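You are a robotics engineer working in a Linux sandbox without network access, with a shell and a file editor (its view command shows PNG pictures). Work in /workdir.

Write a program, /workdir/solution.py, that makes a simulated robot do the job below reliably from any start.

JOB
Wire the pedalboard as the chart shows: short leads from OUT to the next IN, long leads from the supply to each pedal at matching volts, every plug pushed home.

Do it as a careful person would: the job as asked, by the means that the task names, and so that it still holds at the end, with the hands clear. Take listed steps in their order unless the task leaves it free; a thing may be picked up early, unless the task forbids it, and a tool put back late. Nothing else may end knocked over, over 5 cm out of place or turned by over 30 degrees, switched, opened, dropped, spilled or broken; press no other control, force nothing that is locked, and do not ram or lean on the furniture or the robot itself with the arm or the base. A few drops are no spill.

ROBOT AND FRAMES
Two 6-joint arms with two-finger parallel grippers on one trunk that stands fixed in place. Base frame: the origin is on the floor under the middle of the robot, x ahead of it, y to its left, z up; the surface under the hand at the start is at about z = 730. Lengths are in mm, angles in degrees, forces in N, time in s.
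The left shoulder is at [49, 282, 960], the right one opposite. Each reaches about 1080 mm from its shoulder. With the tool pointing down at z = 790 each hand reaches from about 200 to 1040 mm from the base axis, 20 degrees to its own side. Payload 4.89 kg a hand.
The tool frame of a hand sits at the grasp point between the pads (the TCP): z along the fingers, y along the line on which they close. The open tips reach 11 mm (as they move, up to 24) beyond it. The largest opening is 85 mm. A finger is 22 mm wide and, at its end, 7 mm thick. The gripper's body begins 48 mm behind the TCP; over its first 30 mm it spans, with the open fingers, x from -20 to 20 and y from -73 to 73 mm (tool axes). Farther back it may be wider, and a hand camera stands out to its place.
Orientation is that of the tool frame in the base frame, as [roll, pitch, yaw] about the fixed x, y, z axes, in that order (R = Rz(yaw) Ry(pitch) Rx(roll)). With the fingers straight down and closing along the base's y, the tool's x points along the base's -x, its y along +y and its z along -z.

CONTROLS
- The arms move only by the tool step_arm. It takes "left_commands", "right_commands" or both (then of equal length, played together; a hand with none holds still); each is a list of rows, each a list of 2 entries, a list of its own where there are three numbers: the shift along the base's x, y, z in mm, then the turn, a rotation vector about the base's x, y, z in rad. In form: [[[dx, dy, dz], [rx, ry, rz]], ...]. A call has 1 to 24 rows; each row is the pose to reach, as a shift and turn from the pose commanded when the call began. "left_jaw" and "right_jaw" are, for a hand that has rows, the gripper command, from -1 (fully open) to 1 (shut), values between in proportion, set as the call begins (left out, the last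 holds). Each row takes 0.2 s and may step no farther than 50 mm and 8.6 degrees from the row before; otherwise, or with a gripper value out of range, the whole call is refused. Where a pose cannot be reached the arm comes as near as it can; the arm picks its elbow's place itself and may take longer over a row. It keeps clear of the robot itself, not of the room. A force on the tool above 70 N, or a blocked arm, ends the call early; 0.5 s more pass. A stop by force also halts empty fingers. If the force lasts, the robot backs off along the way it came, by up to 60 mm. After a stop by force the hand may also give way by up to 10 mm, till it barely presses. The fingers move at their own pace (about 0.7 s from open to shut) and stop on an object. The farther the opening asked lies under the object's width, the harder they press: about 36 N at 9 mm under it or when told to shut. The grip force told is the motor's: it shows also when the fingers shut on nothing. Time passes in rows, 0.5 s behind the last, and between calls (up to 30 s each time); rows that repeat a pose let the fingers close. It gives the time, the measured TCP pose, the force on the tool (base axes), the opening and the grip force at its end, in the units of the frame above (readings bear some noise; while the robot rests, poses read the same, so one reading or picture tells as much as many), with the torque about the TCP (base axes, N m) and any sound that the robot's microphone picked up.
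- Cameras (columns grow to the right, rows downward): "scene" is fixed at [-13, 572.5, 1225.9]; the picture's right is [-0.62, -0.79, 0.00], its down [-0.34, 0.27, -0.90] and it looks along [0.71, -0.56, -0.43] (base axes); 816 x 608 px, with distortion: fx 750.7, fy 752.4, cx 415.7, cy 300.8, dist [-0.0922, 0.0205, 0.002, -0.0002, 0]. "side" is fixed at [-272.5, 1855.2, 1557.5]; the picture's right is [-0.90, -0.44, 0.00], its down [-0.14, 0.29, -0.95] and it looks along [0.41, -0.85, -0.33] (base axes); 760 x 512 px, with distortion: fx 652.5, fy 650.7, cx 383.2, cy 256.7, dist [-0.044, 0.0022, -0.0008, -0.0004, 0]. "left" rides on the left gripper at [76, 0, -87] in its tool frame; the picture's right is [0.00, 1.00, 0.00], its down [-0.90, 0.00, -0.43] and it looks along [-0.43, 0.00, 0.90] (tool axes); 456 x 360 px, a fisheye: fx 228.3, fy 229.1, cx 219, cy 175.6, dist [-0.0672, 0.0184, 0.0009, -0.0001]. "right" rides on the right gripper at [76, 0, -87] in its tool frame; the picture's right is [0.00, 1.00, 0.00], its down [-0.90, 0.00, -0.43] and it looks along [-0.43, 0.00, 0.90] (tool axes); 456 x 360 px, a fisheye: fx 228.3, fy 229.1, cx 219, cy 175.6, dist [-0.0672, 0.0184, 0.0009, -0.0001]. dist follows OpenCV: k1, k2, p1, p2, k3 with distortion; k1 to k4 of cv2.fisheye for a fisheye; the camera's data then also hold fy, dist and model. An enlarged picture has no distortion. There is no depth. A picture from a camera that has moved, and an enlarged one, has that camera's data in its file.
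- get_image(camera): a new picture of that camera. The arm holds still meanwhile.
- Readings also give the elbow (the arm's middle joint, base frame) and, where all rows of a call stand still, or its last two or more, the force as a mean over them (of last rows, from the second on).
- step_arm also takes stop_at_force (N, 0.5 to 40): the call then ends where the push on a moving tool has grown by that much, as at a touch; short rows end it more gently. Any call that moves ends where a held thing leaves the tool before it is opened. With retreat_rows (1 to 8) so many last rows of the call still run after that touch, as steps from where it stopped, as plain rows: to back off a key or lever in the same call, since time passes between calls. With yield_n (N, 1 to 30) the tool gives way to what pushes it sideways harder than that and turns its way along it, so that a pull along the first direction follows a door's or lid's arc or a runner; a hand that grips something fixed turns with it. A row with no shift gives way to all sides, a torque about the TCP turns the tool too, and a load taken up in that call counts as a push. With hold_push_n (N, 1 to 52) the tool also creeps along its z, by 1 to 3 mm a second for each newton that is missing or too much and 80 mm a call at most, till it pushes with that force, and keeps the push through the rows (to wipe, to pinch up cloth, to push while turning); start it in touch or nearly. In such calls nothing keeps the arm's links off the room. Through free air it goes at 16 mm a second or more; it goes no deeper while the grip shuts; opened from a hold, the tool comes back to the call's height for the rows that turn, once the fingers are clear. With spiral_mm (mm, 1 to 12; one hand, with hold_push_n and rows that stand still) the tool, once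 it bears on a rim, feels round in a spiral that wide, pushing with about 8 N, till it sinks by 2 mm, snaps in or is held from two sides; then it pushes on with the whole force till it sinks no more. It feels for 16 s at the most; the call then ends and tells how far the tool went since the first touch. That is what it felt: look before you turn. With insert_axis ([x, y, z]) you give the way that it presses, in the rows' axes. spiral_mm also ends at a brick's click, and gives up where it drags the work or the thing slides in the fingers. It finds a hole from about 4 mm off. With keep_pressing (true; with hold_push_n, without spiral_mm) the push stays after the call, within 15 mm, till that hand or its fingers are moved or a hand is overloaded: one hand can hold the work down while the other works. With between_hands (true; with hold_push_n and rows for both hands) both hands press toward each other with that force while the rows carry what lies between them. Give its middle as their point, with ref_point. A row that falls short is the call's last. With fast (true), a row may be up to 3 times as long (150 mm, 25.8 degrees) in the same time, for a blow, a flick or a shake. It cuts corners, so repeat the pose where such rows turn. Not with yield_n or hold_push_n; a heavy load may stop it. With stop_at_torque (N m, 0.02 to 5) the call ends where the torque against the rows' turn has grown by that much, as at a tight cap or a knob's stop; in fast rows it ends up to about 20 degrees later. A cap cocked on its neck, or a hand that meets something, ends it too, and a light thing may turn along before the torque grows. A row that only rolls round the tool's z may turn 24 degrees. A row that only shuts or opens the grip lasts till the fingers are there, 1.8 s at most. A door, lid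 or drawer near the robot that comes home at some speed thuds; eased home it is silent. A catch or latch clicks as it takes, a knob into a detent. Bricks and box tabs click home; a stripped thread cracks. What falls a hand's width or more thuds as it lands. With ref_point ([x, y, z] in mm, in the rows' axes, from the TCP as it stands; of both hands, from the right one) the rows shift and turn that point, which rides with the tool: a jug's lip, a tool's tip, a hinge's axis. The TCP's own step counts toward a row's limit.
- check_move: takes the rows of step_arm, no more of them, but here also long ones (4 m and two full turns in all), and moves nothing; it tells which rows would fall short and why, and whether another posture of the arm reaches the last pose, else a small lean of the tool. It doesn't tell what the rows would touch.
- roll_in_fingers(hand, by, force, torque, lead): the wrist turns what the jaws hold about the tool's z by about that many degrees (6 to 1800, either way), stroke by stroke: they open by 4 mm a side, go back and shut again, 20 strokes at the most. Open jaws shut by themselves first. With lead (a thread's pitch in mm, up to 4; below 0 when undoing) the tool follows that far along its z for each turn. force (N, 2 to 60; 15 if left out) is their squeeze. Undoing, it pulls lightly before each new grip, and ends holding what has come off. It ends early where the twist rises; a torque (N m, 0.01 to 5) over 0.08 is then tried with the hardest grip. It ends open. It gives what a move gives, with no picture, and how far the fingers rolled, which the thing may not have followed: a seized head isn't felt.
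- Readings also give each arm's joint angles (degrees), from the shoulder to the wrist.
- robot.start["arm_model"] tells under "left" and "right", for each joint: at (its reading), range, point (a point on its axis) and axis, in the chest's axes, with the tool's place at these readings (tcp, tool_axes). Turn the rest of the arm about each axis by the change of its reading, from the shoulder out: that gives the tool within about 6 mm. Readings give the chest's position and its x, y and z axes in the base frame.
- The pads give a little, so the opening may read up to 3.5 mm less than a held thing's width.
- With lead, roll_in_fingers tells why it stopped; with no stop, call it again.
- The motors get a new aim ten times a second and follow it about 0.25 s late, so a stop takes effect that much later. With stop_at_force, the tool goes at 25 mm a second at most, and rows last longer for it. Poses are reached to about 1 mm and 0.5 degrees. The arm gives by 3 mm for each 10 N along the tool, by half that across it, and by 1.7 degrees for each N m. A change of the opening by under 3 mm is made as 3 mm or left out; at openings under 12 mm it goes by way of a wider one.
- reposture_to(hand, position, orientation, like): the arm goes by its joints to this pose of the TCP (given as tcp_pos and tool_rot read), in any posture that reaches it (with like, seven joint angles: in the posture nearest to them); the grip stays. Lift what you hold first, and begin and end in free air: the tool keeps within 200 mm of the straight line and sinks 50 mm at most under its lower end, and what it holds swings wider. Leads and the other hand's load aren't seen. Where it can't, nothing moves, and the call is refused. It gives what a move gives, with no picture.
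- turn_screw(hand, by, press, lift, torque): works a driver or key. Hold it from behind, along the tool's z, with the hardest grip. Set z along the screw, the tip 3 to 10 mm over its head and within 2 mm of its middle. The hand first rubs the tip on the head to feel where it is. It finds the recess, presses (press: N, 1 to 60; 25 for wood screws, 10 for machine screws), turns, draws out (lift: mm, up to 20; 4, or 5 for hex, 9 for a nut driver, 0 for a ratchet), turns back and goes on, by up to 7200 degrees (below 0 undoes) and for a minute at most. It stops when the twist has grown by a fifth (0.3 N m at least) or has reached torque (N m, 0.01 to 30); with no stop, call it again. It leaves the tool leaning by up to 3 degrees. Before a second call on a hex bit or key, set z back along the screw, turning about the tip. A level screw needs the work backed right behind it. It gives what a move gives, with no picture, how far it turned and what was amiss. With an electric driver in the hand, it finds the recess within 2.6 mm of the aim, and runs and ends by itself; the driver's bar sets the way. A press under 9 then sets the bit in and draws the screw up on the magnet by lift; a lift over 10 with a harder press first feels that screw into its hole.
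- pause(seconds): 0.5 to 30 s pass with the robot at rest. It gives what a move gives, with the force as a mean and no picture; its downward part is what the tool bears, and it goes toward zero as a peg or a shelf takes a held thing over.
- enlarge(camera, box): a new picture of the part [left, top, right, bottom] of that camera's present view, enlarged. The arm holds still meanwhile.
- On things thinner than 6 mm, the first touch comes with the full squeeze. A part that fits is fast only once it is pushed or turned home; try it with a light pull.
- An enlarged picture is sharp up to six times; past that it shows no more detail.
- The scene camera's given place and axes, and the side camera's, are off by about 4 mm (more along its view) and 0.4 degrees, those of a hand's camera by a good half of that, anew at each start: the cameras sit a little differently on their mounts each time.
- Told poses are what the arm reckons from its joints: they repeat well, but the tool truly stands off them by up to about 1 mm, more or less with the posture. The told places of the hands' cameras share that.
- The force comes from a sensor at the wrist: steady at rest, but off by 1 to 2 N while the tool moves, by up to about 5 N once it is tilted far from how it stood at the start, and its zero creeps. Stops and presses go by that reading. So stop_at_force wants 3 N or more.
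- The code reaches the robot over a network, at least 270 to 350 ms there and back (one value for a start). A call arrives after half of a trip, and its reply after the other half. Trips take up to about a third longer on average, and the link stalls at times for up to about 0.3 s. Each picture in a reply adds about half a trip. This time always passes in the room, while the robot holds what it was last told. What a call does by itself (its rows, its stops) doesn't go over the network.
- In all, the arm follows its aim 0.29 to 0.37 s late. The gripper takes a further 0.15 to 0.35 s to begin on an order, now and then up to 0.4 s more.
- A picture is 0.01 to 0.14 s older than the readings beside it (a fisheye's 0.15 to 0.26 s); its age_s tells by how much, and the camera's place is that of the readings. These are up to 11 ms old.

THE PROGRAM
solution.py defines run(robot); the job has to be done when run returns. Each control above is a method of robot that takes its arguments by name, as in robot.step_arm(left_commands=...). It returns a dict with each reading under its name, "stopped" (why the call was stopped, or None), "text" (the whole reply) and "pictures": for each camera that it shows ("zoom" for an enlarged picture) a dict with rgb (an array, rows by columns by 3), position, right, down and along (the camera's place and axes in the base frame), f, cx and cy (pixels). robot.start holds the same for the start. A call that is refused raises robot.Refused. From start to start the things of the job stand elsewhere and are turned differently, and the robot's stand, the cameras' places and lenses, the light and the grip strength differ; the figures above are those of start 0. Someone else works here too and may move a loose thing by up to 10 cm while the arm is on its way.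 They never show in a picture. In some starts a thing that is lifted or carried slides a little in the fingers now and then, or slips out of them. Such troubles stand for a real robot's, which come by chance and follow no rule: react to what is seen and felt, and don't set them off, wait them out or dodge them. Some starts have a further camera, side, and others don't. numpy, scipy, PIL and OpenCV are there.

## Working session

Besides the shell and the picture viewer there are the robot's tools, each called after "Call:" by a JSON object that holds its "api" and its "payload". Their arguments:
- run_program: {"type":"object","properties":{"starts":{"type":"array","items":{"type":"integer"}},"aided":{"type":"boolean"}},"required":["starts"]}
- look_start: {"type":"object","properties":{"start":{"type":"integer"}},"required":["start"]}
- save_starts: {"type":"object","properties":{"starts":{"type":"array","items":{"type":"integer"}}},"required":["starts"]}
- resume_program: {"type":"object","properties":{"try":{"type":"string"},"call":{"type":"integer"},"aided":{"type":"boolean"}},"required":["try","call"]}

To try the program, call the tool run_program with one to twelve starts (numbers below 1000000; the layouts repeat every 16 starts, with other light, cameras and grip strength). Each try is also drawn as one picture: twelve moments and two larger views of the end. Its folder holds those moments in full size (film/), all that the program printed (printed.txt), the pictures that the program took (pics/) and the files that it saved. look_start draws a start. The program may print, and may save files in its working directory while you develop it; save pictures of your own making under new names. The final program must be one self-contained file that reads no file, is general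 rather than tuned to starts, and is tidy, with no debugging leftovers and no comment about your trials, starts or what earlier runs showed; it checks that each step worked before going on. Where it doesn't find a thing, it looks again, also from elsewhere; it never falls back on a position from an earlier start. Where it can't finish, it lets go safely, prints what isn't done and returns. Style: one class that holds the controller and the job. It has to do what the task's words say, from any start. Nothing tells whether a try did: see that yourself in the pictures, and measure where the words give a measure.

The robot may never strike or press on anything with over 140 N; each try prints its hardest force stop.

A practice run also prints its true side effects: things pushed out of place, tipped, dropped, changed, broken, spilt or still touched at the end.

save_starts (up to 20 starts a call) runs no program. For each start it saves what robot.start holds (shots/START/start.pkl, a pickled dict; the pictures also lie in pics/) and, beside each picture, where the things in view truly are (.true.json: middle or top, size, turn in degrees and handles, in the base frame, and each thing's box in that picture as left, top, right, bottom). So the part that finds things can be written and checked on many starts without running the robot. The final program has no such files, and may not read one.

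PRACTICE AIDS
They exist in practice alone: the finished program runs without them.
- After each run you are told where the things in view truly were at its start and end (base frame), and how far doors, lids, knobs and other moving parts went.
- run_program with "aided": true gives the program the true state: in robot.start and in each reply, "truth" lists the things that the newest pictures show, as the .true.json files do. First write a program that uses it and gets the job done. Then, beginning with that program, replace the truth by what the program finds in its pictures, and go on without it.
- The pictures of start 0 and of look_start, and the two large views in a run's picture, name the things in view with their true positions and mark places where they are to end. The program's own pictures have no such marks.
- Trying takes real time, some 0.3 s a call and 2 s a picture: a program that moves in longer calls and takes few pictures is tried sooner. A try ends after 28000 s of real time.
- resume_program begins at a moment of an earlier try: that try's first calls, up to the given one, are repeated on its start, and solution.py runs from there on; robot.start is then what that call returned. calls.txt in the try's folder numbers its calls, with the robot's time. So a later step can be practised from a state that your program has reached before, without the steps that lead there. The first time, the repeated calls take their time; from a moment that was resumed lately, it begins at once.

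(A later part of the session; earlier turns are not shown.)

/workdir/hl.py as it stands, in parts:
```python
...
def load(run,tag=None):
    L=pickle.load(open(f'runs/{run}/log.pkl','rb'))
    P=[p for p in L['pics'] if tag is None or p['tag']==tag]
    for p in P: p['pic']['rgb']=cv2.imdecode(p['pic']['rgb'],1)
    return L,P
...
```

```bash
cd /workdir; cat dev.py; cat ov.py; cat show.py; cat top.py; cat hl.py
```

```text
# ---- development harness
import pickle,time,traceback
def _log(*a):
    with open('log.txt','a') as f: print(*a,file=f)
def _fmt(v):
    if isinstance(v,SimpleNamespace): return '{'+' '.join(f'{k}={_fmt(x)}' for k,x in vars(v).items())+'}' if not hasattr(v,'cable') else 'kind'
    if isinstance(v,np.ndarray): return '['+','.join('%.1f'%x for x in v.ravel()[:6])+']'
    if isinstance(v,(float,np.floating)): return '%.2f'%v
    if isinstance(v,(list,tuple)): return '('+','.join(_fmt(x) for x in v)+')'
    if isinstance(v,dict): return 'pic' if 'rgb' in v else '{'+' '.join(f'{_fmt(k)}:{_fmt(x)}' for k,x in v.items())+'}'
    return str(v)
class _Spy:
    def __init__(s,r): s.r=r; s.start=r.start; s.truth=r.start.get('truth'); s.Refused=r.Refused; s.n=0; s.stack=[]; s.pics=[]; s.t=0; s.holds=[]
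    def __getattr__(s,n):
        def f(**k):
            o=getattr(s.r,n)(**k); s.n+=1
            if o.get('truth'): s.truth=o['truth']
            if n=='step_arm':
                s.t=o['time_s']
                for h in SIDE:
                    if h+'_commands' in k:
                        ex={a:b for a,b in o.items() if a=='heard' or 'since the first' in a and h in a}
                        _log('      #%d'%s.n,s.stack[-1] if s.stack else '',h[0],o[h+'_tcp_pos'],o[h+'_tool_rot'],'F',o[h+'_force'],'gap',o[h+'_finger_gap'],{a:b for a,b in k.items() if 'commands' not in a and 'jaw' not in a and 'axis' not in a} or '',('STOP '+o['stopped'][:90]) if o['stopped'] else '',ex or '')
            if n=='check_move' and any('fall short' in a for a in o): _log('      check',o['text'][:200])
            return o
        return f
def _tplugs(truth,col):
    out=[]
    lead=[l for l in truth or [] if l['name'].startswith(col) and l['name'].endswith('lead')]
    for t in truth or []:
        if t['name'].endswith('plug') and t['name'].startswith(col) and lead:
            c=np.array(t['centre']); ends=np.array(lead[0]['corners']); d=c-ends[np.argmin(np.linalg.norm(ends-c,axis=1))]; d/=np.linalg.norm(d)
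            out.append((c,d))
    return out
def _trace(name):
    f=getattr(PedalboardWiring,name)
    def g(s,*a,**k):
        r=s.robot; r.stack.append(name); n=r.n
        if name=='try_plug': _log('TRY',_fmt(a),'call',n,'t',r.t)
        if name=='present': r.hand=a[0]
        try: o=f(s,*a,**k)
        finally: r.stack.pop()
        extra=''
        if name=='measure_hold': r.holds.append(dict(n=r.n,rise=a[2],width=a[1].width,out=vars(o)))
        if name=='measure_hold' and r.truth:
            p,R=s.pose(r.hand); T=[x for c in LEADS for x in _tplugs(r.truth,c)]
            if T:
                c,d=min(T,key=lambda x:np.linalg.norm(x[0]-p)); kd=a[1]; fr=(c+d*((kd.body+10+kd.pin)/2-kd.pin)-p)@R
                extra='TRUE front %.1f rise %.1f pitch %.1f'%(-fr[0],-fr[2],np.degrees(np.arcsin((d@R)[2])))
        _log('  '*len(r.stack)+name,_fmt(a),'->',_fmt(o),'#%d'%r.n,extra)
        return o
    setattr(PedalboardWiring,name,g)
for _n in 'try_plug find_end look_closely lies_free grasp lay_down pull_clear choose_hand measure_hold present insert push_home inspect pinch push_again check take get_ready plan feel_table match_sockets find_board calibrate_cameras'.split():
    if hasattr(PedalboardWiring,_n): _trace(_n)
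_look=PedalboardWiring.look
def _look2(s,hand,*a):
    p=_look(s,hand,*a); r=s.robot; tag=r.stack[-1] if r.stack else ''
    q=dict(p,rgb=cv2.imencode('.jpg',p['rgb'],[1,97])[1])
    r.pics.append(dict(n=r.n,tag=tag,cam=hand,pic=q,truth=r.truth if tag!='find_end' else None,pose=s.pose(hand),seated=dict(s.seated)))
    return p
PedalboardWiring.look=_look2
_run=run
def run(robot):
    r=_Spy(robot); t=time.time(); keep=[]
    init=PedalboardWiring.__init__
    def init2(s,x): init(s,x); keep.append(s)
    PedalboardWiring.__init__=init2
    try: _run(r)
    finally:
        w=keep[0]; _log('END real %.0f sim %.0f'%(time.time()-t,r.t),'board',_fmt(w.board),w.seated)
        pickle.dump(dict(pics=r.pics,holds=r.holds,board=w.board,units=w.units,touch=w.touch,table=w.table,mount=w.mount),open('log.pkl','wb'))
import sys,re,pickle,glob,numpy as np
# overview of a batch: ov.py 014
for d in sorted(glob.glob(f'runs/{sys.argv[1]}*')):
    try: T=open(d+'/log.txt').read()
    except Exception: print(d,'no log'); continue
    seq=[]; cur=None
    for l in T.splitlines():
        t=l.strip()
        if t.startswith('#'):
            if cur is not None and ' insert ' in t and "'stop_at_force': 15" in t and 'STOP' in t: cur.append('b')
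            if cur is not None and re.search("'stop_at_force': (7|8|12)",t) and 'STOP' in t: cur.append('S')
            continue
        m=re.match(r'TRY \((\w+),\((\w+),([^)]+)\).*call (\d+)',t)
        if m: cur=[]; seq.append((m[1][0]+':'+m[2][:2]+m[3].replace(' V',''),m[4],cur)); continue
        n=t.split(' ')[0]
        if n=='inspect': cur=None
        if n=='check' and '-> False' in t: seq.append(('MISSING'+t.split('(')[2].split(')')[0]+'@'+t.split('#')[-1].strip(),'',[]))
        if n=='push_again': seq.append(('AGAIN'+t.split('(')[2].split(')')[0]+t.split(',')[-1].split(')')[0].rjust(5)+'@'+t.split('#')[-1].strip(),'',[]))
        if cur is None: continue
        if n=='pull_clear': cur.append('P')
        if n=='lay_down': cur.append('L')
        if '-> None' in t and n in('find_end','look_closely','grasp','present','choose_hand'): cur.append({'find_end':'F','look_closely':'C','grasp':'G','present':'M','choose_hand':'H'}[n])
        if '-> False' in t and n in('insert','lies_free','pinch'): cur.append({'insert':'I','lies_free':'N','pinch':'x'}[n])
    end=[l for l in T.splitlines() if l.startswith('END')]
    print(d[5:],end[0][:24] if end else 'RUNNING',open(d+'/printed.txt').read().strip()[-200:] if glob.glob(d+'/printed.txt') else '')
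    print('   ',' '.join(a+(f'[{"".join(c)}@{b}]' if c and set(c)!={'b'} else '('+''.join(c)+')' if c else '') for a,b,c in seq))
import sys,re,glob
d=glob.glob(f'runs/{sys.argv[1]}*')[0]; a,b=int(sys.argv[2]),int(sys.argv[3]); 
for l in open(d+'/log.txt'):
    m=re.search(r'#(\d+)',l) or re.search(r'call (\d+)',l)
    if m and a<=int(m[1])<=b:
        t=l.strip()
        if t.startswith('#'):
            if re.match(r'#\d+ (find_end|look_closely|inspect)',t): continue
            t=re.sub(r'STOP stopped in row (\d+).*',r'STOP\1',t); t=t.replace("'stop_at_force'",'saf').replace("'hold_push_n'",'hp').replace(', ',' ').replace('gap ','g')
            t=re.sub(r'\] \[(\S+) (\S+) (\S+)\]',lambda m:'] p%.0f y%.0f'%(-float(m[2]),(float(m[3]))%360-180),t,count=1)
        else:
            t=re.sub(r'colour=|heading=|score=|place=|pic,kind,','',t)
            if re.match('lies_free|look_closely|insert|grasp|present|choose_hand|try_plug|take',t): t=t.split(' ')[0]+' ->'+t.split('->')[1]
        print(t[:150])
# top views from the survey pictures nearest to some calls: top.py run call call ...
from hl import *
import glob
run=glob.glob(f'runs/{sys.argv[1]}*')[0][5:]; L=pickle.load(open(f'runs/{run}/log.pkl','rb')); w=W.__new__(W)
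S=[p for p in L['pics'] if p['tag'] in('find_end','plan')]; out=[]; face,mid=L['board']
X0,Y0,NX,NY=face+70,mid+400,400,860
for n in map(int,sys.argv[2:]):
    i=next(i for i,p in enumerate(S) if p['n']>n); i-=i%4
    pts=w.grid([X0,Y0,L['table']+5],[-1,0,0],[0,-1,0],(NX,NY)); im=np.zeros((NX,NY,3),np.float32); q=np.full((NX,NY),1e9)
    for p in S[i:i+4]:
        pic=dict(p['pic'],rgb=cv2.imdecode(p['pic']['rgb'],1)); c,seen=w.sample(pic,pts); d=np.linalg.norm(pts-pic['position'],axis=-1)
        x,y,z=np.moveaxis((pts-pic['position'])@pic['view'].T,-1,0); d+=500*~((y<0.1*z)|((abs(x)<0.26*z)&(y<0.5*z)))
        b=seen&(d<q); im[b]=c[b]; q[b]=d[b]
    im=im.astype(np.uint8)[...,::-1].copy(); cv2.putText(im,str(S[i]['n']),(5,20),0,0.7,(0,255,0),2)
    for y in range(int(Y0)//100*100,int(Y0)-NY,-100): cv2.putText(im,str(y),(int(Y0-y)-12,NX-4),0,0.4,(0,255,0)); cv2.line(im,(int(Y0-y),NX-22),(int(Y0-y),NX-16),(0,255,0))
    for x in range(int(X0)//100*100,int(X0)-NX,-100): cv2.putText(im,'-'+str(x),(0,int(X0-x)+4),0,0.4,(0,255,0))
    out.append(im)
if len(out)%2 and len(out)>1: out.append(out[0]*0)
im=out[0] if len(out)==1 else np.vstack([np.hstack(out[i:i+2]) for i in range(0,len(out),2)])
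cv2.imwrite('v/top.png',im if len(out)==1 else cv2.resize(im,None,fx=0.85,fy=0.85,interpolation=cv2.INTER_AREA))
import pickle,sys,cv2,numpy as np
from sol import *
np.set_printoptions(precision=2,suppress=True,linewidth=170)
W=PedalboardWiring
def tplugs(truth,col):
    out=[]
    lead=[l for l in truth or [] if l['name'].startswith(col) and l['name'].endswith('lead')]
    for t in truth or []:
        if t['name'].endswith('plug') and t['name'].startswith(col) and lead:
            c=np.array(t['centre']); ends=np.array(lead[0]['corners']); d=c-ends[np.argmin(np.linalg.norm(ends-c,axis=1))]; d/=np.linalg.norm(d)
            out.append((c,d,col))
    return out
def load(run,tag=None):
    L=pickle.load(open(f'runs/{run}/log.pkl','rb'))
    P=[p for p in L['pics'] if tag is None or p['tag']==tag]
    for p in P: p['pic']['rgb']=cv2.imdecode(p['pic']['rgb'],1)
    return L,P
def held(p):
    pl,R=p['pose']; T=[x for c in LEADS for x in tplugs(p['truth'],c)]
    c,d,col=min(T,key=lambda x:np.linalg.norm(x[0]-pl)); kd=LEADS[col]
    fr=(c+d*((kd.body+10+kd.pin)/2-kd.pin)-pl)@R
    return col,-fr[0],-fr[2],np.degrees(np.arcsin((d@R)[2])),fr[1]
```

Call:
{"api": "run_program", "payload": {"starts": [48,49,50,51,52,53], "aided": true}}

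```text
start 48: the program ran to its end; ended at 837 s after 420 calls; force stops 0; side effects: none; picture: runs/015_start48/film.png
truly, at the start (base frame, mm): red patch lead middle [682.0, 245.0, 736.0]; red patch plug middle [716.0, 358.0, 737.0], turned 162.0 degrees; red patch plug middle [638.0, 135.0, 737.0], turned -20.0 degrees; purple patch lead middle [713.0, -199.0, 733.0]; purple patch plug middle [705.0, -81.0, 737.0], turned 99.0 degrees; purple patch plug middle [725.0, -316.0, 737.0], turned 104.0 degrees; black power lead middle [677.0, 59.0, 732.0]; black power plug middle [666.0, 305.0, 736.0], turned -85.0 degrees; black power plug middle [689.0, -186.0, 736.0], turned -78.0 degrees; white power lead middle [618.0, 39.0, 732.0]; white power plug middle [633.0, 285.0, 736.0], turned 85.0 degrees; white power plug middle [603.0, -206.0, 736.0], turned 78.0 degrees; yellow power lead middle [537.0, 121.0, 732.0]; yellow power plug middle [596.0, 360.0, 736.0], turned 76.0 degrees; yellow power plug middle [479.0, -117.0, 736.0], turned 94.0 degrees
truly, at the end (base frame, mm): red patch lead middle [648.0, 150.0, 764.0]; red patch plug middle [720.0, 181.0, 771.0], turned 90.0 degrees; red patch plug middle [720.0, 123.0, 771.0], turned 90.0 degrees; purple patch lead middle [648.0, 34.0, 763.0]; purple patch plug middle [720.0, 61.0, 771.0], turned -109.0 degrees; purple patch plug middle [720.0, 3.0, 771.0], turned -6.0 degrees; black power lead middle [593.0, -14.0, 748.0]; black power plug middle [712.0, 92.0, 771.0], turned -103.0 degrees; black power plug middle [712.0, -126.0, 771.0], turned 69.0 degrees; white power lead middle [632.0, 27.0, 756.0]; white power plug middle [712.0, 212.0, 771.0], turned -93.0 degrees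; white power plug middle [712.0, -162.0, 771.0], turned -148.0 degrees; yellow power lead middle [588.0, -114.0, 748.0]; yellow power plug middle [712.0, -28.0, 771.0], turned 99.0 degrees; yellow power plug middle [712.0, -198.0, 771.0], turned -14.0 degrees

start 49: the program ran to its end; ended at 729 s after 363 calls; force stops 0; side effects: none; picture: runs/015_start49/film.png
truly, at the start (base frame, mm): red patch lead middle [666.0, 234.0, 733.0]; red patch plug middle [680.0, 351.0, 737.0], turned 89.0 degrees; red patch plug middle [653.0, 117.0, 737.0], turned 88.0 degrees; purple patch lead middle [666.0, -191.0, 733.0]; purple patch plug middle [645.0, -75.0, 737.0], turned 105.0 degrees; purple patch plug middle [686.0, -307.0, 737.0], turned 106.0 degrees; black power lead middle [578.0, -57.0, 732.0]; black power plug middle [551.0, 187.0, 736.0], turned 97.0 degrees; black power plug middle [606.0, -301.0, 736.0], turned 86.0 degrees; white power lead middle [555.0, 53.0, 732.0]; white power plug middle [557.0, 299.0, 736.0], turned 31.0 degrees; white power plug middle [552.0, -193.0, 736.0], turned 86.0 degrees; yellow power lead middle [531.0, -123.0, 732.0]; yellow power plug middle [501.0, 120.0, 736.0], turned 99.0 degrees; yellow power plug middle [560.0, -367.0, 736.0], turned 109.0 degrees
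truly, at the end (base frame, mm): red patch lead middle [598.0, 152.0, 760.0]; red patch plug middle [670.0, 181.0, 771.0], turned -159.0 degrees; red patch plug middle [670.0, 123.0, 771.0], turned 0.0 degrees; purple patch lead middle [598.0, 34.0, 764.0]; purple patch plug middle [670.0, 61.0, 771.0], turned -128.0 degrees; purple patch plug middle [670.0, 3.0, 771.0], turned -18.0 degrees; black power lead middle [584.0, 20.0, 753.0]; black power plug middle [662.0, 92.0, 771.0], turned 147.0 degrees; black power plug middle [662.0, -126.0, 771.0], turned -13.0 degrees; white power lead middle [584.0, 27.0, 749.0]; white power plug middle [662.0, 212.0, 771.0], turned 39.0 degrees; white power plug middle [662.0, -162.0, 771.0], turned 14.0 degrees; yellow power lead middle [538.0, -115.0, 748.0]; yellow power plug middle [662.0, -28.0, 771.0], turned 103.0 degrees; yellow power plug middle [662.0, -198.0, 771.0], turned -26.0 degrees

start 50: the program ran to its end; ended at 1377 s after 647 calls; force stops 0; side effects: none; picture: runs/015_start50/film.png
truly, at the start (base frame, mm): red patch lead middle [672.0, 205.0, 735.0]; red patch plug middle [710.0, 317.0, 737.0], turned 59.0 degrees; red patch plug middle [629.0, 95.0, 737.0], turned 67.0 degrees; purple patch lead middle [672.0, -173.0, 733.0]; purple patch plug middle [667.0, -55.0, 737.0], turned 97.0 degrees; purple patch plug middle [675.0, -291.0, 737.0], turned 98.0 degrees; black power lead middle [634.0, -69.0, 733.0]; black power plug middle [689.0, 169.0, 736.0], turned 80.0 degrees; black power plug middle [576.0, -306.0, 736.0], turned 17.0 degrees; white power lead middle [657.0, 145.0, 734.0]; white power plug middle [606.0, 385.0, 736.0], turned 99.0 degrees; white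 power plug middle [708.0, -95.0, 736.0], turned 109.0 degrees; yellow power lead middle [612.0, -23.0, 733.0]; yellow power plug middle [606.0, 223.0, 736.0], turned -84.0 degrees; yellow power plug middle [614.0, -268.0, 736.0], turned 94.0 degrees
truly, at the end (base frame, mm): red patch lead middle [648.0, 151.0, 772.0]; red patch plug middle [720.0, 181.0, 771.0], turned -14.0 degrees; red patch plug middle [720.0, 123.0, 771.0], turned -175.0 degrees; purple patch lead middle [648.0, 34.0, 764.0]; purple patch plug middle [720.0, 61.0, 771.0], turned 154.0 degrees; purple patch plug middle [720.0, 3.0, 771.0], turned 15.0 degrees; black power lead middle [632.0, 25.0, 755.0]; black power plug middle [711.0, -161.0, 771.0], turned -111.0 degrees; black power plug middle [709.0, 211.0, 771.0], turned 82.0 degrees; white power lead middle [608.0, 18.0, 749.0]; white power plug middle [712.0, 92.0, 771.0], turned -10.0 degrees; white power plug middle [710.0, -126.0, 771.0], turned 164.0 degrees; yellow power lead middle [604.0, -74.0, 744.0]; yellow power plug middle [711.0, -27.0, 771.0], turned 74.0 degrees; yellow power plug middle [712.0, -198.0, 771.0], turned 71.0 degrees

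start 51: the program ran to its end; ended at 822 s after 402 calls; force stops 0; side effects: none; picture: runs/015_start51/film.png
truly, at the start (base frame, mm): red patch lead middle [739.0, 145.0, 733.0]; red patch plug middle [758.0, 261.0, 737.0], turned 86.0 degrees; red patch plug middle [720.0, 28.0, 737.0], turned 85.0 degrees; purple patch lead middle [749.0, -266.0, 735.0]; purple patch plug middle [700.0, -158.0, 737.0], turned 115.0 degrees; purple patch plug middle [789.0, -376.0, 737.0], turned -77.0 degrees; black power lead middle [708.0, -77.0, 733.0]; black power plug middle [649.0, 162.0, 736.0], turned 105.0 degrees; black power plug middle [753.0, -318.0, 736.0], turned -75.0 degrees; white power lead middle [692.0, -8.0, 732.0]; white power plug middle [684.0, 234.0, 736.0], turned 70.0 degrees; white power plug middle [694.0, -253.0, 736.0], turned 86.0 degrees; yellow power lead middle [591.0, -46.0, 732.0]; yellow power plug middle [569.0, 199.0, 736.0], turned 94.0 degrees; yellow power plug middle [613.0, -290.0, 736.0], turned 113.0 degrees
truly, at the end (base frame, mm): red patch lead middle [698.0, 53.0, 762.0]; red patch plug middle [770.0, 81.0, 771.0], turned 160.0 degrees; red patch plug middle [770.0, 23.0, 771.0], turned -33.0 degrees; purple patch lead middle [698.0, -67.0, 764.0]; purple patch plug middle [770.0, -39.0, 771.0], turned -158.0 degrees; purple patch plug middle [770.0, -97.0, 771.0], turned 17.0 degrees; black power lead middle [644.0, -124.0, 746.0]; black power plug middle [762.0, -8.0, 771.0], turned 156.0 degrees; black power plug middle [762.0, -226.0, 771.0], turned -10.0 degrees; white power lead middle [681.0, -75.0, 758.0]; white power plug middle [762.0, 112.0, 771.0], turned -4.0 degrees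; white power plug middle [762.0, -262.0, 771.0], turned 74.0 degrees; yellow power lead middle [638.0, -211.0, 748.0]; yellow power plug middle [762.0, -128.0, 771.0], turned 166.0 degrees; yellow power plug middle [762.0, -298.0, 771.0], turned 16.0 degrees

start 52: the program ran to its end; ended at 1900 s after 936 calls; force stops 0; side effects: none; picture: runs/015_start52/film.png
truly, at the start (base frame, mm): red patch lead middle [700.0, 217.0, 733.0]; red patch plug middle [680.0, 333.0, 737.0], turned 107.0 degrees; red patch plug middle [718.0, 100.0, 737.0], turned 103.0 degrees; purple patch lead middle [719.0, -105.0, 733.0]; purple patch plug middle [723.0, 13.0, 737.0], turned 93.0 degrees; purple patch plug middle [713.0, -223.0, 737.0], turned 94.0 degrees; black power lead middle [736.0, 48.0, 732.0]; black power plug middle [722.0, 293.0, 736.0], turned 90.0 degrees; black power plug middle [750.0, -198.0, 736.0], turned 78.0 degrees; white power lead middle [663.0, -1.0, 732.0]; white power plug middle [646.0, 244.0, 736.0], turned 90.0 degrees; white power plug middle [679.0, -246.0, 736.0], turned 88.0 degrees; yellow power lead middle [639.0, -79.0, 732.0]; yellow power plug middle [597.0, 163.0, 736.0], turned 99.0 degrees; yellow power plug middle [682.0, -322.0, 736.0], turned 118.0 degrees
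truly, at the end (base frame, mm): red patch lead middle [703.0, 160.0, 764.0]; red patch plug middle [770.0, 181.0, 771.0], turned -117.0 degrees; red patch plug middle [769.0, 123.0, 771.0], turned 96.0 degrees; purple patch lead middle [698.0, 33.0, 764.0]; purple patch plug middle [770.0, 61.0, 771.0], turned -138.0 degrees; purple patch plug middle [770.0, 3.0, 771.0], turned 12.0 degrees; black power lead middle [643.0, -18.0, 748.0]; black power plug middle [762.0, 92.0, 771.0], turned -144.0 degrees; black power plug middle [762.0, -126.0, 771.0], turned 144.0 degrees; white power lead middle [674.0, 37.0, 739.0]; white power plug middle [620.0, 270.0, 736.0], turned 64.0 degrees; white power plug middle [759.0, -162.0, 771.0], turned 47.0 degrees; yellow power lead middle [640.0, -113.0, 746.0]; yellow power plug middle [762.0, -28.0, 771.0], turned 174.0 degrees; yellow power plug middle [762.0, -198.0, 771.0], turned -62.0 degrees
Not done: the white lead is not home in DRIVE 12 V

start 53: the program ran to its end; ended at 878 s after 602 calls; force stops 0; side effects: none; picture: runs/015_start53/film.png
truly, at the start (base frame, mm): red patch lead middle [757.0, 217.0, 734.0]; red patch plug middle [741.0, 333.0, 737.0], turned 22.0 degrees; red patch plug middle [775.0, 100.0, 738.0], turned 179.0 degrees; purple patch lead middle [788.0, -152.0, 733.0]; purple patch plug middle [770.0, -35.0, 737.0], turned 104.0 degrees; purple patch plug middle [806.0, -269.0, 737.0], turned 105.0 degrees; black power lead middle [702.0, -84.0, 732.0]; black power plug middle [731.0, 160.0, 736.0], turned -59.0 degrees; black power plug middle [671.0, -327.0, 736.0], turned -81.0 degrees; white power lead middle [656.0, 75.0, 732.0]; white power plug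 middle [630.0, 319.0, 736.0], turned 97.0 degrees; white power plug middle [682.0, -169.0, 736.0], turned 93.0 degrees; yellow power lead middle [737.0, -11.0, 732.0]; yellow power plug middle [788.0, 230.0, 736.0], turned -99.0 degrees; yellow power plug middle [694.0, -253.0, 736.0], turned -112.0 degrees
truly, at the end (base frame, mm): red patch lead middle [748.0, 152.0, 761.0]; red patch plug middle [820.0, 181.0, 771.0], turned 156.0 degrees; red patch plug middle [820.0, 123.0, 771.0], turned -19.0 degrees; purple patch lead middle [788.0, -152.0, 733.0]; purple patch plug middle [769.0, -35.0, 737.0], turned 107.0 degrees; purple patch plug middle [806.0, -269.0, 737.0], turned 106.0 degrees; black power lead middle [732.0, 25.0, 754.0]; black power plug middle [812.0, 212.0, 771.0], turned -170.0 degrees; black power plug middle [812.0, -162.0, 771.0], turned -21.0 degrees; white power lead middle [689.0, -105.0, 747.0]; white power plug middle [812.0, -28.0, 771.0], turned 166.0 degrees; white power plug middle [811.0, -198.0, 770.0], turned 6.0 degrees; yellow power lead middle [693.0, -14.0, 747.0]; yellow power plug middle [812.0, 92.0, 771.0], turned -170.0 degrees; yellow power plug middle [812.0, -126.0, 771.0], turned -16.0 degrees
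truly, parts that move: mailer right inner wall turns from 90 (shut) to 0 (open) degrees: -0 at the start, -0 to -0 on the way, -0 at the end
Not done: the purple lead is not home in DELAY IN
Not done: the purple lead is not home in CHORUS OUT
```

```bash
cd /workdir; python3 ov.py 015
```

```text
015_start48 END real 511 sim 837 boa 
    r:DROUT r:CHIN p:CHOUT[NP@110] p:CHOUT p:DEIN b:PO9[NP@190] b:PO9[GP@207] b:PO9 w:PO12 y:PO18 y:DE18 b:CH9 w:DR12 AGAINDRIVE,OUT 0.00@417
015_start49 END real 461 sim 729 boa 
    r:DROUT r:CHIN p:CHOUT[NP@110] p:CHOUT p:DEIN b:PO9 w:PO12 y:PO18 y:DE18 b:CH9 w:DR12
015_start50 END real 886 sim 1377 bo 
    r:DROUT[NP@57] r:DROUT r:CHIN p:CHOUT p:DEIN w:PO9[NP@181] w:PO9[NP@199] w:PO9[NP@217] w:PO9 b:PO12 y:PO18 y:DE18(b) w:CH9 b:DR12[NSP@365] b:DR12[NSP@381] b:DR12[NSP@397] b:DR12[NSP@413] b:DR12 AGAINPOWER,18 V 0.00@465 MISSINGPOWER,18 V@465 AGAINPOWER,12 V 0.00@472 MISSINGPOWER,12 V@472 AGAINCHORUS,9 V 0.00@488 MISSINGCHORUS,9 V@488 b:PO12[SL@494] b:PO12 y:PO18[NP@538] y:PO18 w:CH9[NP@581] w:CH9
015_start51 END real 508 sim 822 boa 
    r:DROUT r:CHIN p:CHOUT p:DEIN b:PO9[NP@162] b:PO9[GP@180] b:PO9 w:PO12 y:PO18 y:DE18 b:CH9 w:DR12[NP@336] w:DR12
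015_start52 END real 1022 sim 1900 b Not done: the white lead is not home in DRIVE 12 V
    r:DROUT[HP@81] r:DROUT r:CHIN p:CHOUT[NP@153] p:CHOUT p:DEIN b:PO9[NP@222] b:PO9[NP@240] b:PO9 w:PO12 y:PO18 y:DE18 b:CH9 w:DR12[HP@408] w:DR12[HP@427] w:DR12[HP@445] w:DR12[HP@463] w:DR12[HP@482] w:DR12[HP@501] w:DR12[HP@519] w:DR12[HSP@537] AGAINDRIVE,OUT 0.00@583 MISSINGDRIVE,12 V@585 w:DR12[HP@585] w:DR12[HP@603] w:DR12[HP@621] w:DR12[HP@639] w:DR12[HP@658] w:DR12[HP@676] w:DR12[HP@694] w:DR12[HP@712] AGAINDRIVE,OUT 0.00@758 MISSINGDRIVE,12 V@760 w:DR12[HP@760] w:DR12[HP@778] w:DR12[HP@796] w:DR12[HP@814] w:DR12[HP@833] w:DR12[HP@851] w:DR12[HP@869] w:DR12[HP@887] AGAINDRIVE,OUT 0.00@933 MISSINGDRIVE,12 V@935
015_start53 END real 568 sim 878 boa Not done: the purple lead is not home in DELAY IN
Not done: the purple lead is not home in CHORUS OUT
    r:DROUT r:CHIN p:CHOUT[NP@109] p:CHOUT[NP@114] p:CHOUT[NP@119] p:CHOUT[NP@124] p:CHOUT[NP@129] p:CHOUT[NP@134] p:CHOUT[NP@139] p:CHOUT[NP@144] p:DEIN[NP@149] p:DEIN[NP@154] p:DEIN[NP@159] p:DEIN[NP@164] p:DEIN[NP@169] p:DEIN[NP@174] p:DEIN[NP@179] p:DEIN[NP@184] y:PO9 b:PO12 w:PO18 w:DE18 y:CH9[NP@304] y:CH9 b:DR12 MISSINGDELAY,IN@387 MISSINGCHORUS,OUT@389 p:CHOUT[NP@397] p:CHOUT[NP@402] p:CHOUT[NP@407] p:CHOUT[NP@412] p:CHOUT[NP@417] p:CHOUT[NP@422] p:CHOUT[NP@427] p:CHOUT[NP@432] p:DEIN[NP@437] p:DEIN[NP@442] p:DEIN[NP@447] p:DEIN[NP@452] p:DEIN[NP@457] p:DEIN[NP@462] p:DEIN[NP@467] p:DEIN[NP@472] MISSINGDELAY,IN@489 MISSINGCHORUS,OUT@491 p:CHOUT[NP@499] p:CHOUT[NP@504] p:CHOUT[NP@509] p:CHOUT[NP@514] p:CHOUT[NP@519] p:CHOUT[NP@524] p:CHOUT[NP@529] p:CHOUT[NP@534] p:DEIN[NP@539] p:DEIN[NP@544] p:DEIN[NP@549] p:DEIN[NP@554] p:DEIN[NP@559] p:DEIN[NP@564] p:DEIN[NP@569] p:DEIN[NP@574] MISSINGDELAY,IN@591 MISSINGCHORUS,OUT@593
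```

```bash
cd /workdir; for s in 48 50 52 53; do echo == $s; grep -E "^ *(inspect)" runs/015_start$s/log.txt | sed -E 's/ +/ /g; s/inspect \((left|right),\(//; s/\),kind\)//' | tr '\n' ';'; echo; done; python3 show.py 015_start52 408 427; python3 top.py 015_start52 408 520
```

```text
== 48
 POWER,18 V -> -0.40 #392 ; POWER,12 V -> -1.00 #394 ; POWER,9 V -> -0.60 #396 ; DELAY,18 V -> -0.80 #398 ; DELAY,IN -> 0.00 #401 ; CHORUS,OUT -> 0.00 #403 ; CHORUS,9 V -> -0.60 #405 ; CHORUS,IN -> -0.20 #407 ; DRIVE,OUT -> None #409 ; DRIVE,12 V -> -0.40 #419 ;
== 50
 POWER,18 V -> None #460 ; POWER,12 V -> None #467 ; POWER,9 V -> 1.00 #474 ; DELAY,18 V -> 0.00 #476 ; DELAY,IN -> -0.80 #479 ; CHORUS,OUT -> -0.60 #481 ; CHORUS,9 V -> None #483 ; CHORUS,IN -> -0.60 #490 ; DRIVE,OUT -> -0.40 #492 ; DRIVE,12 V -> -0.80 #494 ; POWER,18 V -> -0.60 #627 ; POWER,12 V -> -0.40 #629 ; POWER,9 V -> 0.80 #631 ; DELAY,18 V -> -0.20 #633 ; DELAY,IN -> -0.80 #636 ; CHORUS,OUT -> -0.80 #638 ; CHORUS,9 V -> -1.00 #640 ; CHORUS,IN -> -0.60 #642 ; DRIVE,OUT -> -0.40 #644 ; DRIVE,12 V -> 1.40 #646 ;
== 52
 POWER,18 V -> -1.00 #559 ; POWER,12 V -> 1.20 #561 ; POWER,9 V -> -1.00 #563 ; DELAY,18 V -> -1.00 #565 ; DELAY,IN -> -0.60 #567 ; CHORUS,OUT -> -0.40 #569 ; CHORUS,9 V -> -0.60 #571 ; CHORUS,IN -> 0.60 #573 ; DRIVE,OUT -> None #575 ; DRIVE,12 V -> None #585 ; POWER,18 V -> -1.00 #734 ; POWER,12 V -> 1.40 #736 ; POWER,9 V -> -0.80 #738 ; DELAY,18 V -> -1.20 #740 ; DELAY,IN -> -0.60 #742 ; CHORUS,OUT -> -0.20 #744 ; CHORUS,9 V -> -0.80 #746 ; CHORUS,IN -> 0.40 #748 ; DRIVE,OUT -> None #750 ; DRIVE,12 V -> None #760 ; POWER,18 V -> -1.20 #909 ; POWER,12 V -> 1.20 #911 ; POWER,9 V -> -1.00 #913 ; DELAY,18 V -> -0.80 #915 ; DELAY,IN -> -0.60 #917 ; CHORUS,OUT -> -0.60 #919 ; CHORUS,9 V -> -0.80 #921 ;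 CHORUS,IN -> 0.80 #923 ; DRIVE,OUT -> None #925 ; DRIVE,12 V -> None #935 ;
== 53
 POWER,18 V -> -0.60 #378 ; POWER,12 V -> -0.60 #380 ; POWER,9 V -> -0.80 #382 ; DELAY,18 V -> -1.40 #384 ; DELAY,IN -> None #387 ; CHORUS,OUT -> None #389 ; CHORUS,9 V -> -0.60 #391 ; CHORUS,IN -> -0.20 #393 ; DRIVE,OUT -> -0.20 #395 ; DRIVE,12 V -> -0.40 #397 ; POWER,18 V -> -0.60 #480 ; POWER,12 V -> -0.40 #482 ; POWER,9 V -> -1.20 #484 ; DELAY,18 V -> -0.80 #486 ; DELAY,IN -> None #489 ; CHORUS,OUT -> None #491 ; CHORUS,9 V -> -0.80 #493 ; CHORUS,IN -> -0.60 #495 ; DRIVE,OUT -> -0.40 #497 ; DRIVE,12 V -> -0.40 #499 ; POWER,18 V -> -0.40 #582 ; POWER,12 V -> -0.40 #584 ; POWER,9 V -> -0.80 #586 ; DELAY,18 V -> -1.20 #588 ; DELAY,IN -> None #591 ; CHORUS,OUT -> None #593 ; CHORUS,9 V -> -1.00 #595 ; CHORUS,IN -> -0.40 #597 ; DRIVE,OUT -> -0.40 #599 ; DRIVE,12 V -> -0.60 #601 ;
#408 try_plug r [755.1 92.2 847.6] p-0 y0 F [-0.1 0.5 -0.6] g16.8
try_plug -> True #408
TRY (white,(DRIVE,12 V),1,0) call 408 t 814.9
find_end (white,1) -> {white 90.00 0.87 [648.6,262.5]} #413
lies_free -> True #413
#414 choose_hand l [380.3 379.9 999.9] p-0 y0 F [-0.3 -0.8 -1.0] g84.8
choose_hand -> None #415
#416 choose_hand r [380.2 -379.3 999.4] p-0 y0 F [0.1 0.4 -0.2] g85.2
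choose_hand -> left #417
#418 pinch l [649.8 222.5 848.0] p0 y93 F [-0.4 -0.7 0.3] g84.8
#420 pinch l [649.3 222.3 818.9] p-0 y94 F [-0.6 -1.0 0.2] g16.0
#421 pinch l [649.7 222.5 754.7] p-0 y94 F [-0.7 -0.9 -0.1] g16.0 {saf: 4}
#422 pinch l [649.7 222.5 754.7] p-0 y94 F [-0.6 -0.3 0.0] g2.8
pinch (left,white,[649.6,222.5],92.26) -> True #422
#423 pull_clear l [587.2 218.6 784.2] p-0 y85 F [0.8 -0.9 0.0] g2.8 {saf: 8}
#424 pull_clear l [583.2 218.2 784.3] p0 y84 F [-0.3 -1.0 -0.3] g2.8 {saf: 8}
#425 pull_clear l [582.7 217.6 756.4] p-0 y84 F [-0.6 -1.0 0.2] g2.8 {saf: 5}
#426 pull_clear l [582.7 217.6 756.4] p-0 y84 F [-0.3 -1.3 0.1] g15.6
#427 pull_clear l [583.1 217.4 848.1] p-0 y84 F [-0.5 -0.5 0.1] g15.6
pull_clear (white,{white 90.00 0.87 [648.6,262.5]},1,[582.6,272.5],18.00) -> None #427
take -> None #427
try_plug -> False #427
TRY (white,(DRIVE,12 V),1,1) call 427 t 855.2
```

View /workdir/v/top.png

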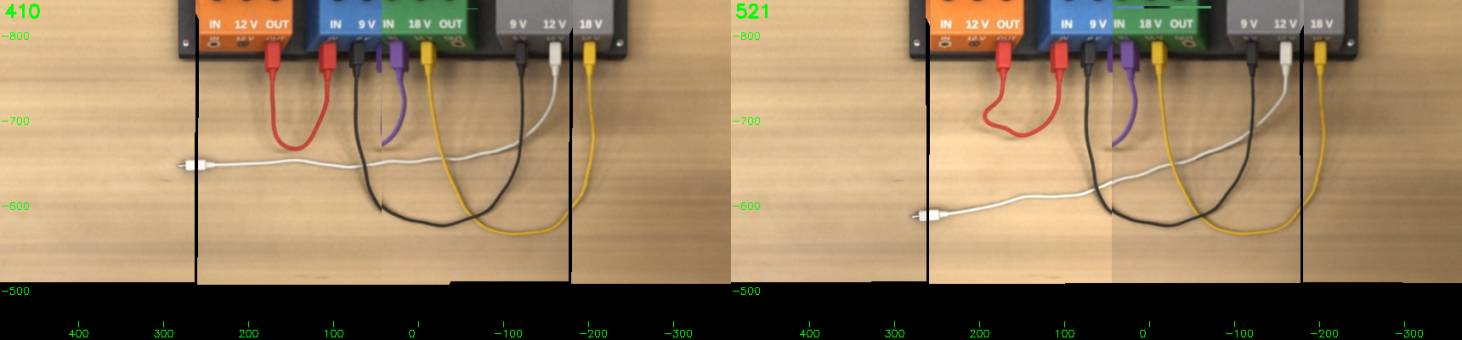

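```bash
cd /workdir; grep -E "match_sockets|check " runs/015_start52/log.txt | grep -v "^ *check (" | head -24 | cut -c1-230; python3 show.py 015_start52 20 81 | head -70
```

```text
  match_sockets (pic,DRIVE,[758.0,210.0,770.8]) -> None #30 
  match_sockets (pic,DRIVE,[758.0,210.0,770.8]) -> None #33 
  match_sockets (pic,DRIVE,[758.0,210.0,770.8]) -> None #36 
  match_sockets (pic,CHORUS,[758.0,90.0,770.8]) -> None #39 
  match_sockets (pic,CHORUS,[758.0,90.0,770.8]) -> None #42 
  match_sockets (pic,CHORUS,[758.0,90.0,770.8]) -> None #45 
  match_sockets (pic,DELAY,[758.0,-30.0,770.8]) -> None #48 
  match_sockets (pic,DELAY,[758.0,-30.0,770.8]) -> None #51 
  match_sockets (pic,DELAY,[758.0,-30.0,770.8]) -> None #54 
  match_sockets (pic,POWER,[758.0,-164.0,770.8]) -> None #57 
  match_sockets (pic,POWER,[758.0,-164.0,770.8]) -> [773.4,-161.6] #60 
  match_sockets (pic,POWER,[758.0,-164.0,770.8]) -> None #64 
  match_sockets (pic,POWER,[758.0,-164.0,770.8]) -> [773.0,-161.8] #67 
  match_sockets (pic,DELAY,[773.0,-27.8,770.8]) -> [771.9,-27.3] #70 
  match_sockets (pic,CHORUS,[771.9,92.7,770.8]) -> [772.1,92.6] #73 
  match_sockets (pic,DRIVE,[772.1,212.6,770.8]) -> [772.5,212.5] #76 
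      check right hand would fall short: row 2, 3 (row 2: joint 3 at its end (1 is at the shoulder); short by 59.0 mm and 10.0 degrees; another posture of the arm reaches the last pose)
      check right hand would fall short: row 4 (row 4: joint 3 at its end (1 is at the shoulder); short by 26.0 mm and 10.0 degrees; no clear posture reaches the last pose from here; it does with the tool turned 
      check right hand would fall short: row 4 (row 4: joint 3 at its end (1 is at the shoulder); short by 21.0 mm and 8.0 degrees; no clear posture reaches the last pose from here; it does with the tool turned b
      check right hand would fall short: row 4 (row 4: joint 3 at its end (1 is at the shoulder); short by 22.0 mm and 8.0 degrees; no clear posture reaches the last pose from here; it does with the tool turned b
      check right hand would fall short: row 4 (row 4: joint 3 at its end (1 is at the shoulder); short by 21.0 mm and 8.0 degrees; no clear posture reaches the last pose from here; it does with the tool turned b
      check right hand would fall short: row 4 (row 4: joint 3 at its end (1 is at the shoulder); short by 24.0 mm and 9.0 degrees; no clear posture reaches the last pose from here; it does with the tool turned b
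      check right hand would fall short: row 4 (row 4: joint 3 at its end (1 is at the shoulder); short by 25.0 mm and 10.0 degrees; no clear posture reaches the last pose from here; it does with the tool turned 
      check right hand would fall short: row 4 (row 4: joint 3 at its end (1 is at the shoulder); short by 25.0 mm and 10.0 degrees; no clear posture reaches the last pose from here; it does with the tool turned 
#20 feel_table l [498.3 150.2 754.0] p-0 y0 F [-0.5 -0.5 1.0] g20.0 {saf: 4} STOP9
#21 feel_table l [498.2 150.1 848.0] p0 y0 F [-0.1 -0.1 -0.6] g20.0
feel_table (left) -> True #21
#22 feel_table l [379.7 379.3 1000.1] p-0 y0 F [-0.6 -0.2 0.3] g20.0
#23 feel_table r [497.8 -89.6 848.0] p-0 y0 F [-0.6 0.0 -0.1] g19.6
#24 feel_table r [498.5 -90.6 769.8] p-0 y0 F [-0.6 0.2 0.1] g19.6
#25 feel_table r [498.2 -90.1 754.0] p-0 y0 F [-0.1 0.3 0.6] g19.6 {saf: 4} STOP10
#26 feel_table r [498.0 -90.0 848.2] p0 y0 F [-0.4 0.5 -0.3] g19.6
feel_table (right) -> True #26
#27 get_ready r [379.8 -380.3 999.5] p-0 y-0 F [-0.1 0.5 -0.3] g19.6
#29 get_ready l [702.8 210.2 811.5] p-0 y-0 F [-0.7 -0.3 0.0] g85.2
match_sockets (pic,DRIVE,[758.0,210.0,770.8]) -> None #30
#32 get_ready l [683.0 210.1 825.0] p-0 y0 F [-0.1 -0.6 0.4] g85.2
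match_sockets (pic,DRIVE,[758.0,210.0,770.8]) -> None #33
#35 get_ready l [718.3 209.9 829.8] p0 y0 F [-0.9 -0.5 1.0] g85.2
match_sockets (pic,DRIVE,[758.0,210.0,770.8]) -> None #36
#38 get_ready l [702.9 89.7 812.0] p-0 y-0 F [-0.6 -0.4 0.8] g85.2
match_sockets (pic,CHORUS,[758.0,90.0,770.8]) -> None #39
#41 get_ready l [683.4 90.1 825.0] p0 y0 F [-0.4 -0.5 0.5] g85.2
match_sockets (pic,CHORUS,[758.0,90.0,770.8]) -> None #42
#44 get_ready l [717.1 90.4 829.2] p0 y-0 F [-1.2 -0.1 0.3] g85.2
match_sockets (pic,CHORUS,[758.0,90.0,770.8]) -> None #45
#47 get_ready l [703.6 -30.7 811.6] p-0 y0 F [0.1 0.1 0.3] g85.2
match_sockets (pic,DELAY,[758.0,-30.0,770.8]) -> None #48
#50 get_ready l [682.8 -29.0 825.5] p-0 y-0 F [0.4 -0.4 0.1] g85.2
match_sockets (pic,DELAY,[758.0,-30.0,770.8]) -> None #51
#53 get_ready l [718.0 -30.4 829.4] p-0 y0 F [-0.6 0.0 0.2] g85.2
match_sockets (pic,DELAY,[758.0,-30.0,770.8]) -> None #54
#56 get_ready l [702.8 -164.0 811.6] p-0 y0 F [-1.0 -0.2 0.6] g85.2
match_sockets (pic,POWER,[758.0,-164.0,770.8]) -> None #57
#59 get_ready l [683.0 -164.0 825.0] p-0 y-0 F [-0.6 -0.5 0.4] g85.2
match_sockets (pic,POWER,[758.0,-164.0,770.8]) -> [773.4,-161.6] #60
#61 get_ready l [379.8 379.9 999.6] p-0 y0 F [-1.5 -0.8 0.1] g85.2
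#63 get_ready r [703.5 -164.0 811.5] p0 y-0 F [-0.6 0.2 -0.2] g84.8
match_sockets (pic,POWER,[758.0,-164.0,770.8]) -> None #64
#66 get_ready r [682.5 -163.9 825.5] p-0 y0 F [0.0 0.5 -0.1] g84.8
match_sockets (pic,POWER,[758.0,-164.0,770.8]) -> [773.0,-161.8] #67
#69 get_ready r [717.5 -27.7 810.9] p-0 y-0 F [-0.3 -0.3 0.2] g84.8
match_sockets (pic,DELAY,[773.0,-27.8,770.8]) -> [771.9,-27.3] #70
#72 get_ready r [717.0 92.5 812.4] p0 y0 F [-0.5 -0.1 0.0] g84.8
match_sockets (pic,CHORUS,[771.9,92.7,770.8]) -> [772.1,92.6] #73
#75 get_ready r [717.8 212.5 811.8] p0 y0 F [0.0 0.2 0.1] g84.8
match_sockets (pic,DRIVE,[772.1,212.6,770.8]) -> [772.5,212.5] #76
get_ready () -> None #76
#77 plan l [692.8 262.4 1000.1] p0 y0 F [-0.4 -1.5 0.1] g85.2
#77 plan r [692.9 -177.6 999.4] p-0 y-0 F [-0.2 0.3 -0.3] g84.8
plan () -> ((red,(DRIVE,OUT),1),(red,(CHORUS,IN),-1),(purple,(CHORUS,OUT),1),(purple,(DELAY,IN),-1),(black,(POWER,9 V),-1),(white,(POWER,12 V),-1),(ye
TRY (red,(DRIVE,OUT),1,0) call 81 t 103.2
```

```bash
cd /workdir; grep -m1 -h "match_sockets" runs/01[345]*/log.txt | sed -E 's/.*\[([0-9.]+),([-0-9.]+),.*->/\1 \2/' | tr '\n' ';'; echo; python3 show.py 015_start53 109 119; python3 top.py 015_start53 109 400; python3 - <<'E'
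import pickle
L=pickle.load(open('/workdir/runs/015_start52/log.pkl','rb'))
p=[p for p in L['pics'] if p['tag']=='inspect'][1]
print([t for t in p['truth'] if 'white' in t['name']][:3])
E
```

```text
720.0 212.0 [722.6,212.2] #27 ;672.0 210.0 [672.8,212.4] #27 ;718.0 208.0 [722.2,211.4] #27 ;764.0 116.0 [772.3,111.9] #27 ;718.0 210.0 [723.4,211.8] #30 ;668.0 208.0 [673.2,211.9] #30 ;722.0 210.0 [722.5,211.8] #30 ;764.0 116.0 [773.0,112.2] #30 ;758.0 210.0 None #30 ;818.0 210.0 [823.2,212.4] #30 ;
#109 try_plug l [811.1 123.4 850.3] p-8 y0 F [0.5 -0.3 0.2] g18.7
try_plug -> True #109
TRY (purple,(CHORUS,OUT),1,0) call 109 t 181.7
find_end (purple,1) -> {purple 96.00 0.94 [772.4,-44.9]} #114
lies_free -> False #114
pull_clear (purple,{purple 96.00 0.94 [772.4,-44.9]},1,[693.4,61.1],18.00) -> None #114
take -> None #114
try_plug -> False #114
TRY (purple,(CHORUS,OUT),1,1) call 114 t 185.1
find_end (purple,1) -> {purple 96.00 0.95 [772.4,-44.9]} #119
lies_free -> False #119
pull_clear (purple,{purple 96.00 0.95 [772.4,-44.9]},1,[693.4,61.1],18.00) -> None #119
take -> None #119
try_plug -> False #119
TRY (purple,(CHORUS,OUT),1,2) call 119 t 189.1
[{'name': 'white power lead', 'centre': [684.0, 46.0, 740.0], 'corners': [[627.0, 260.0, 736.0], [731.0, -159.0, 769.0], [738.0, -161.0, 770.0], [627.0, 260.0, 736.0]], 'top_z': 770.0}, {'name': 'white power plug', 'centre': [618.0, 279.0, 736.0], 'size': [12.0, 12.0, 44.0], 'yaw': 123.0, 'tilt': 90, 'foot_top_z': [730.0, 742.0]}, {'name': 'white power plug', 'centre': [759.0, -162.0, 771.0], 'size': [12.0, 12.0, 44.0], 'yaw': 56.0, 'tilt': 91, 'foot_top_z': [764.0, 777.0]}]
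```

View /workdir/v/top.png

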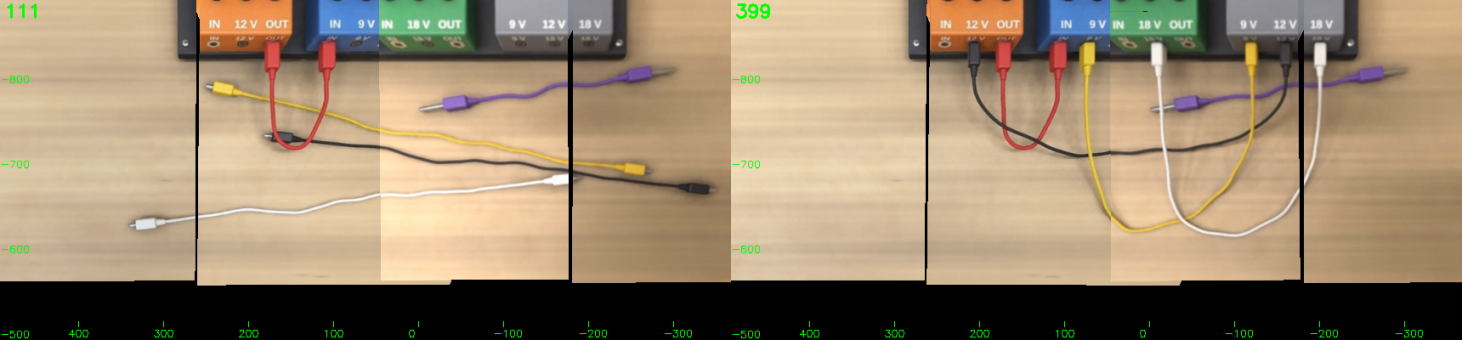

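```bash
cd /workdir; for s in 32 33; do grep -n -B5 -A2 -E "STOP.*(70|above|over)" runs/014_start$s/log.txt | grep -v stop_at_force\'\:\ 1 | cut -c1-210 | head -12; echo; done; grep -n "drag" runs/014_start32/log.txt | cut -c1-220 | head -14
```

```text
109-      #100 pull_clear l [380.4, 380.0, 1000.1] [-179.7, 0.0, -179.9] F [-0.2, -0.2, 0.6] gap 0.0   
110-      #100 pull_clear r [655.1, -128.8, 848.3] [179.9, -0.2, 179.9] F [0.3, 0.0, -0.1] gap 0.0   
111-      #101 pull_clear r [655.1, -129.0, 819.3] [-179.8, 0.2, 179.9] F [0.0, 0.2, 0.5] gap 0.0   
112-      #102 pull_clear r [655.5, -128.6, 758.5] [179.8, -0.2, 179.9] F [0.1, 0.3, 1.9] gap 0.0 {'stop_at_force': 4} STOP stopped in row 18 (right hand): the force on the tool changed by as much as was asked;
113-      #103 pull_clear r [655.3, -128.7, 758.2] [179.9, -0.2, 179.9] F [-0.5, -0.1, 4.8] gap 0.0 {'hold_push_n': 5, 'keep_pressing': True}  
114:      #104 pull_clear r [623.4, -74.3, 764.7] [180.0, 0.3, -180.0] F [-0.9, -1.6, 8.5] gap 0.0 {'hold_push_n': 5} STOP stopped in row 11 (right hand): the force on the tool passed its limit at 70 N (the rea
115-      #105 pull_clear r [622.5, -75.0, 847.4] [-179.0, 0.3, 179.7] F [0.2, 0.5, -0.9] gap 0.0   
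116-    pull_clear (purple,{colour=purple heading=98.00 score=0.97 place=[647.9,-84.9]},[542.9,61.1]) -> None #105 
--
951-      #826 pull_clear l [545.9, 113.0, 848.3] [-180.0, 0.3, -180.0] F [-0.3, -0.9, 0.1] gap 0.0   
952-      #826 pull_clear r [379.4, -380.2, 1000.2] [179.8, 0.1, 180.0] F [1.2, -0.2, -0.7] gap 0.0   
953-      #827 pull_clear l [545.9, 113.1, 819.2] [180.0, 0.1, -180.0] F [-0.6, -0.6, 0.1] gap 0.0   
```

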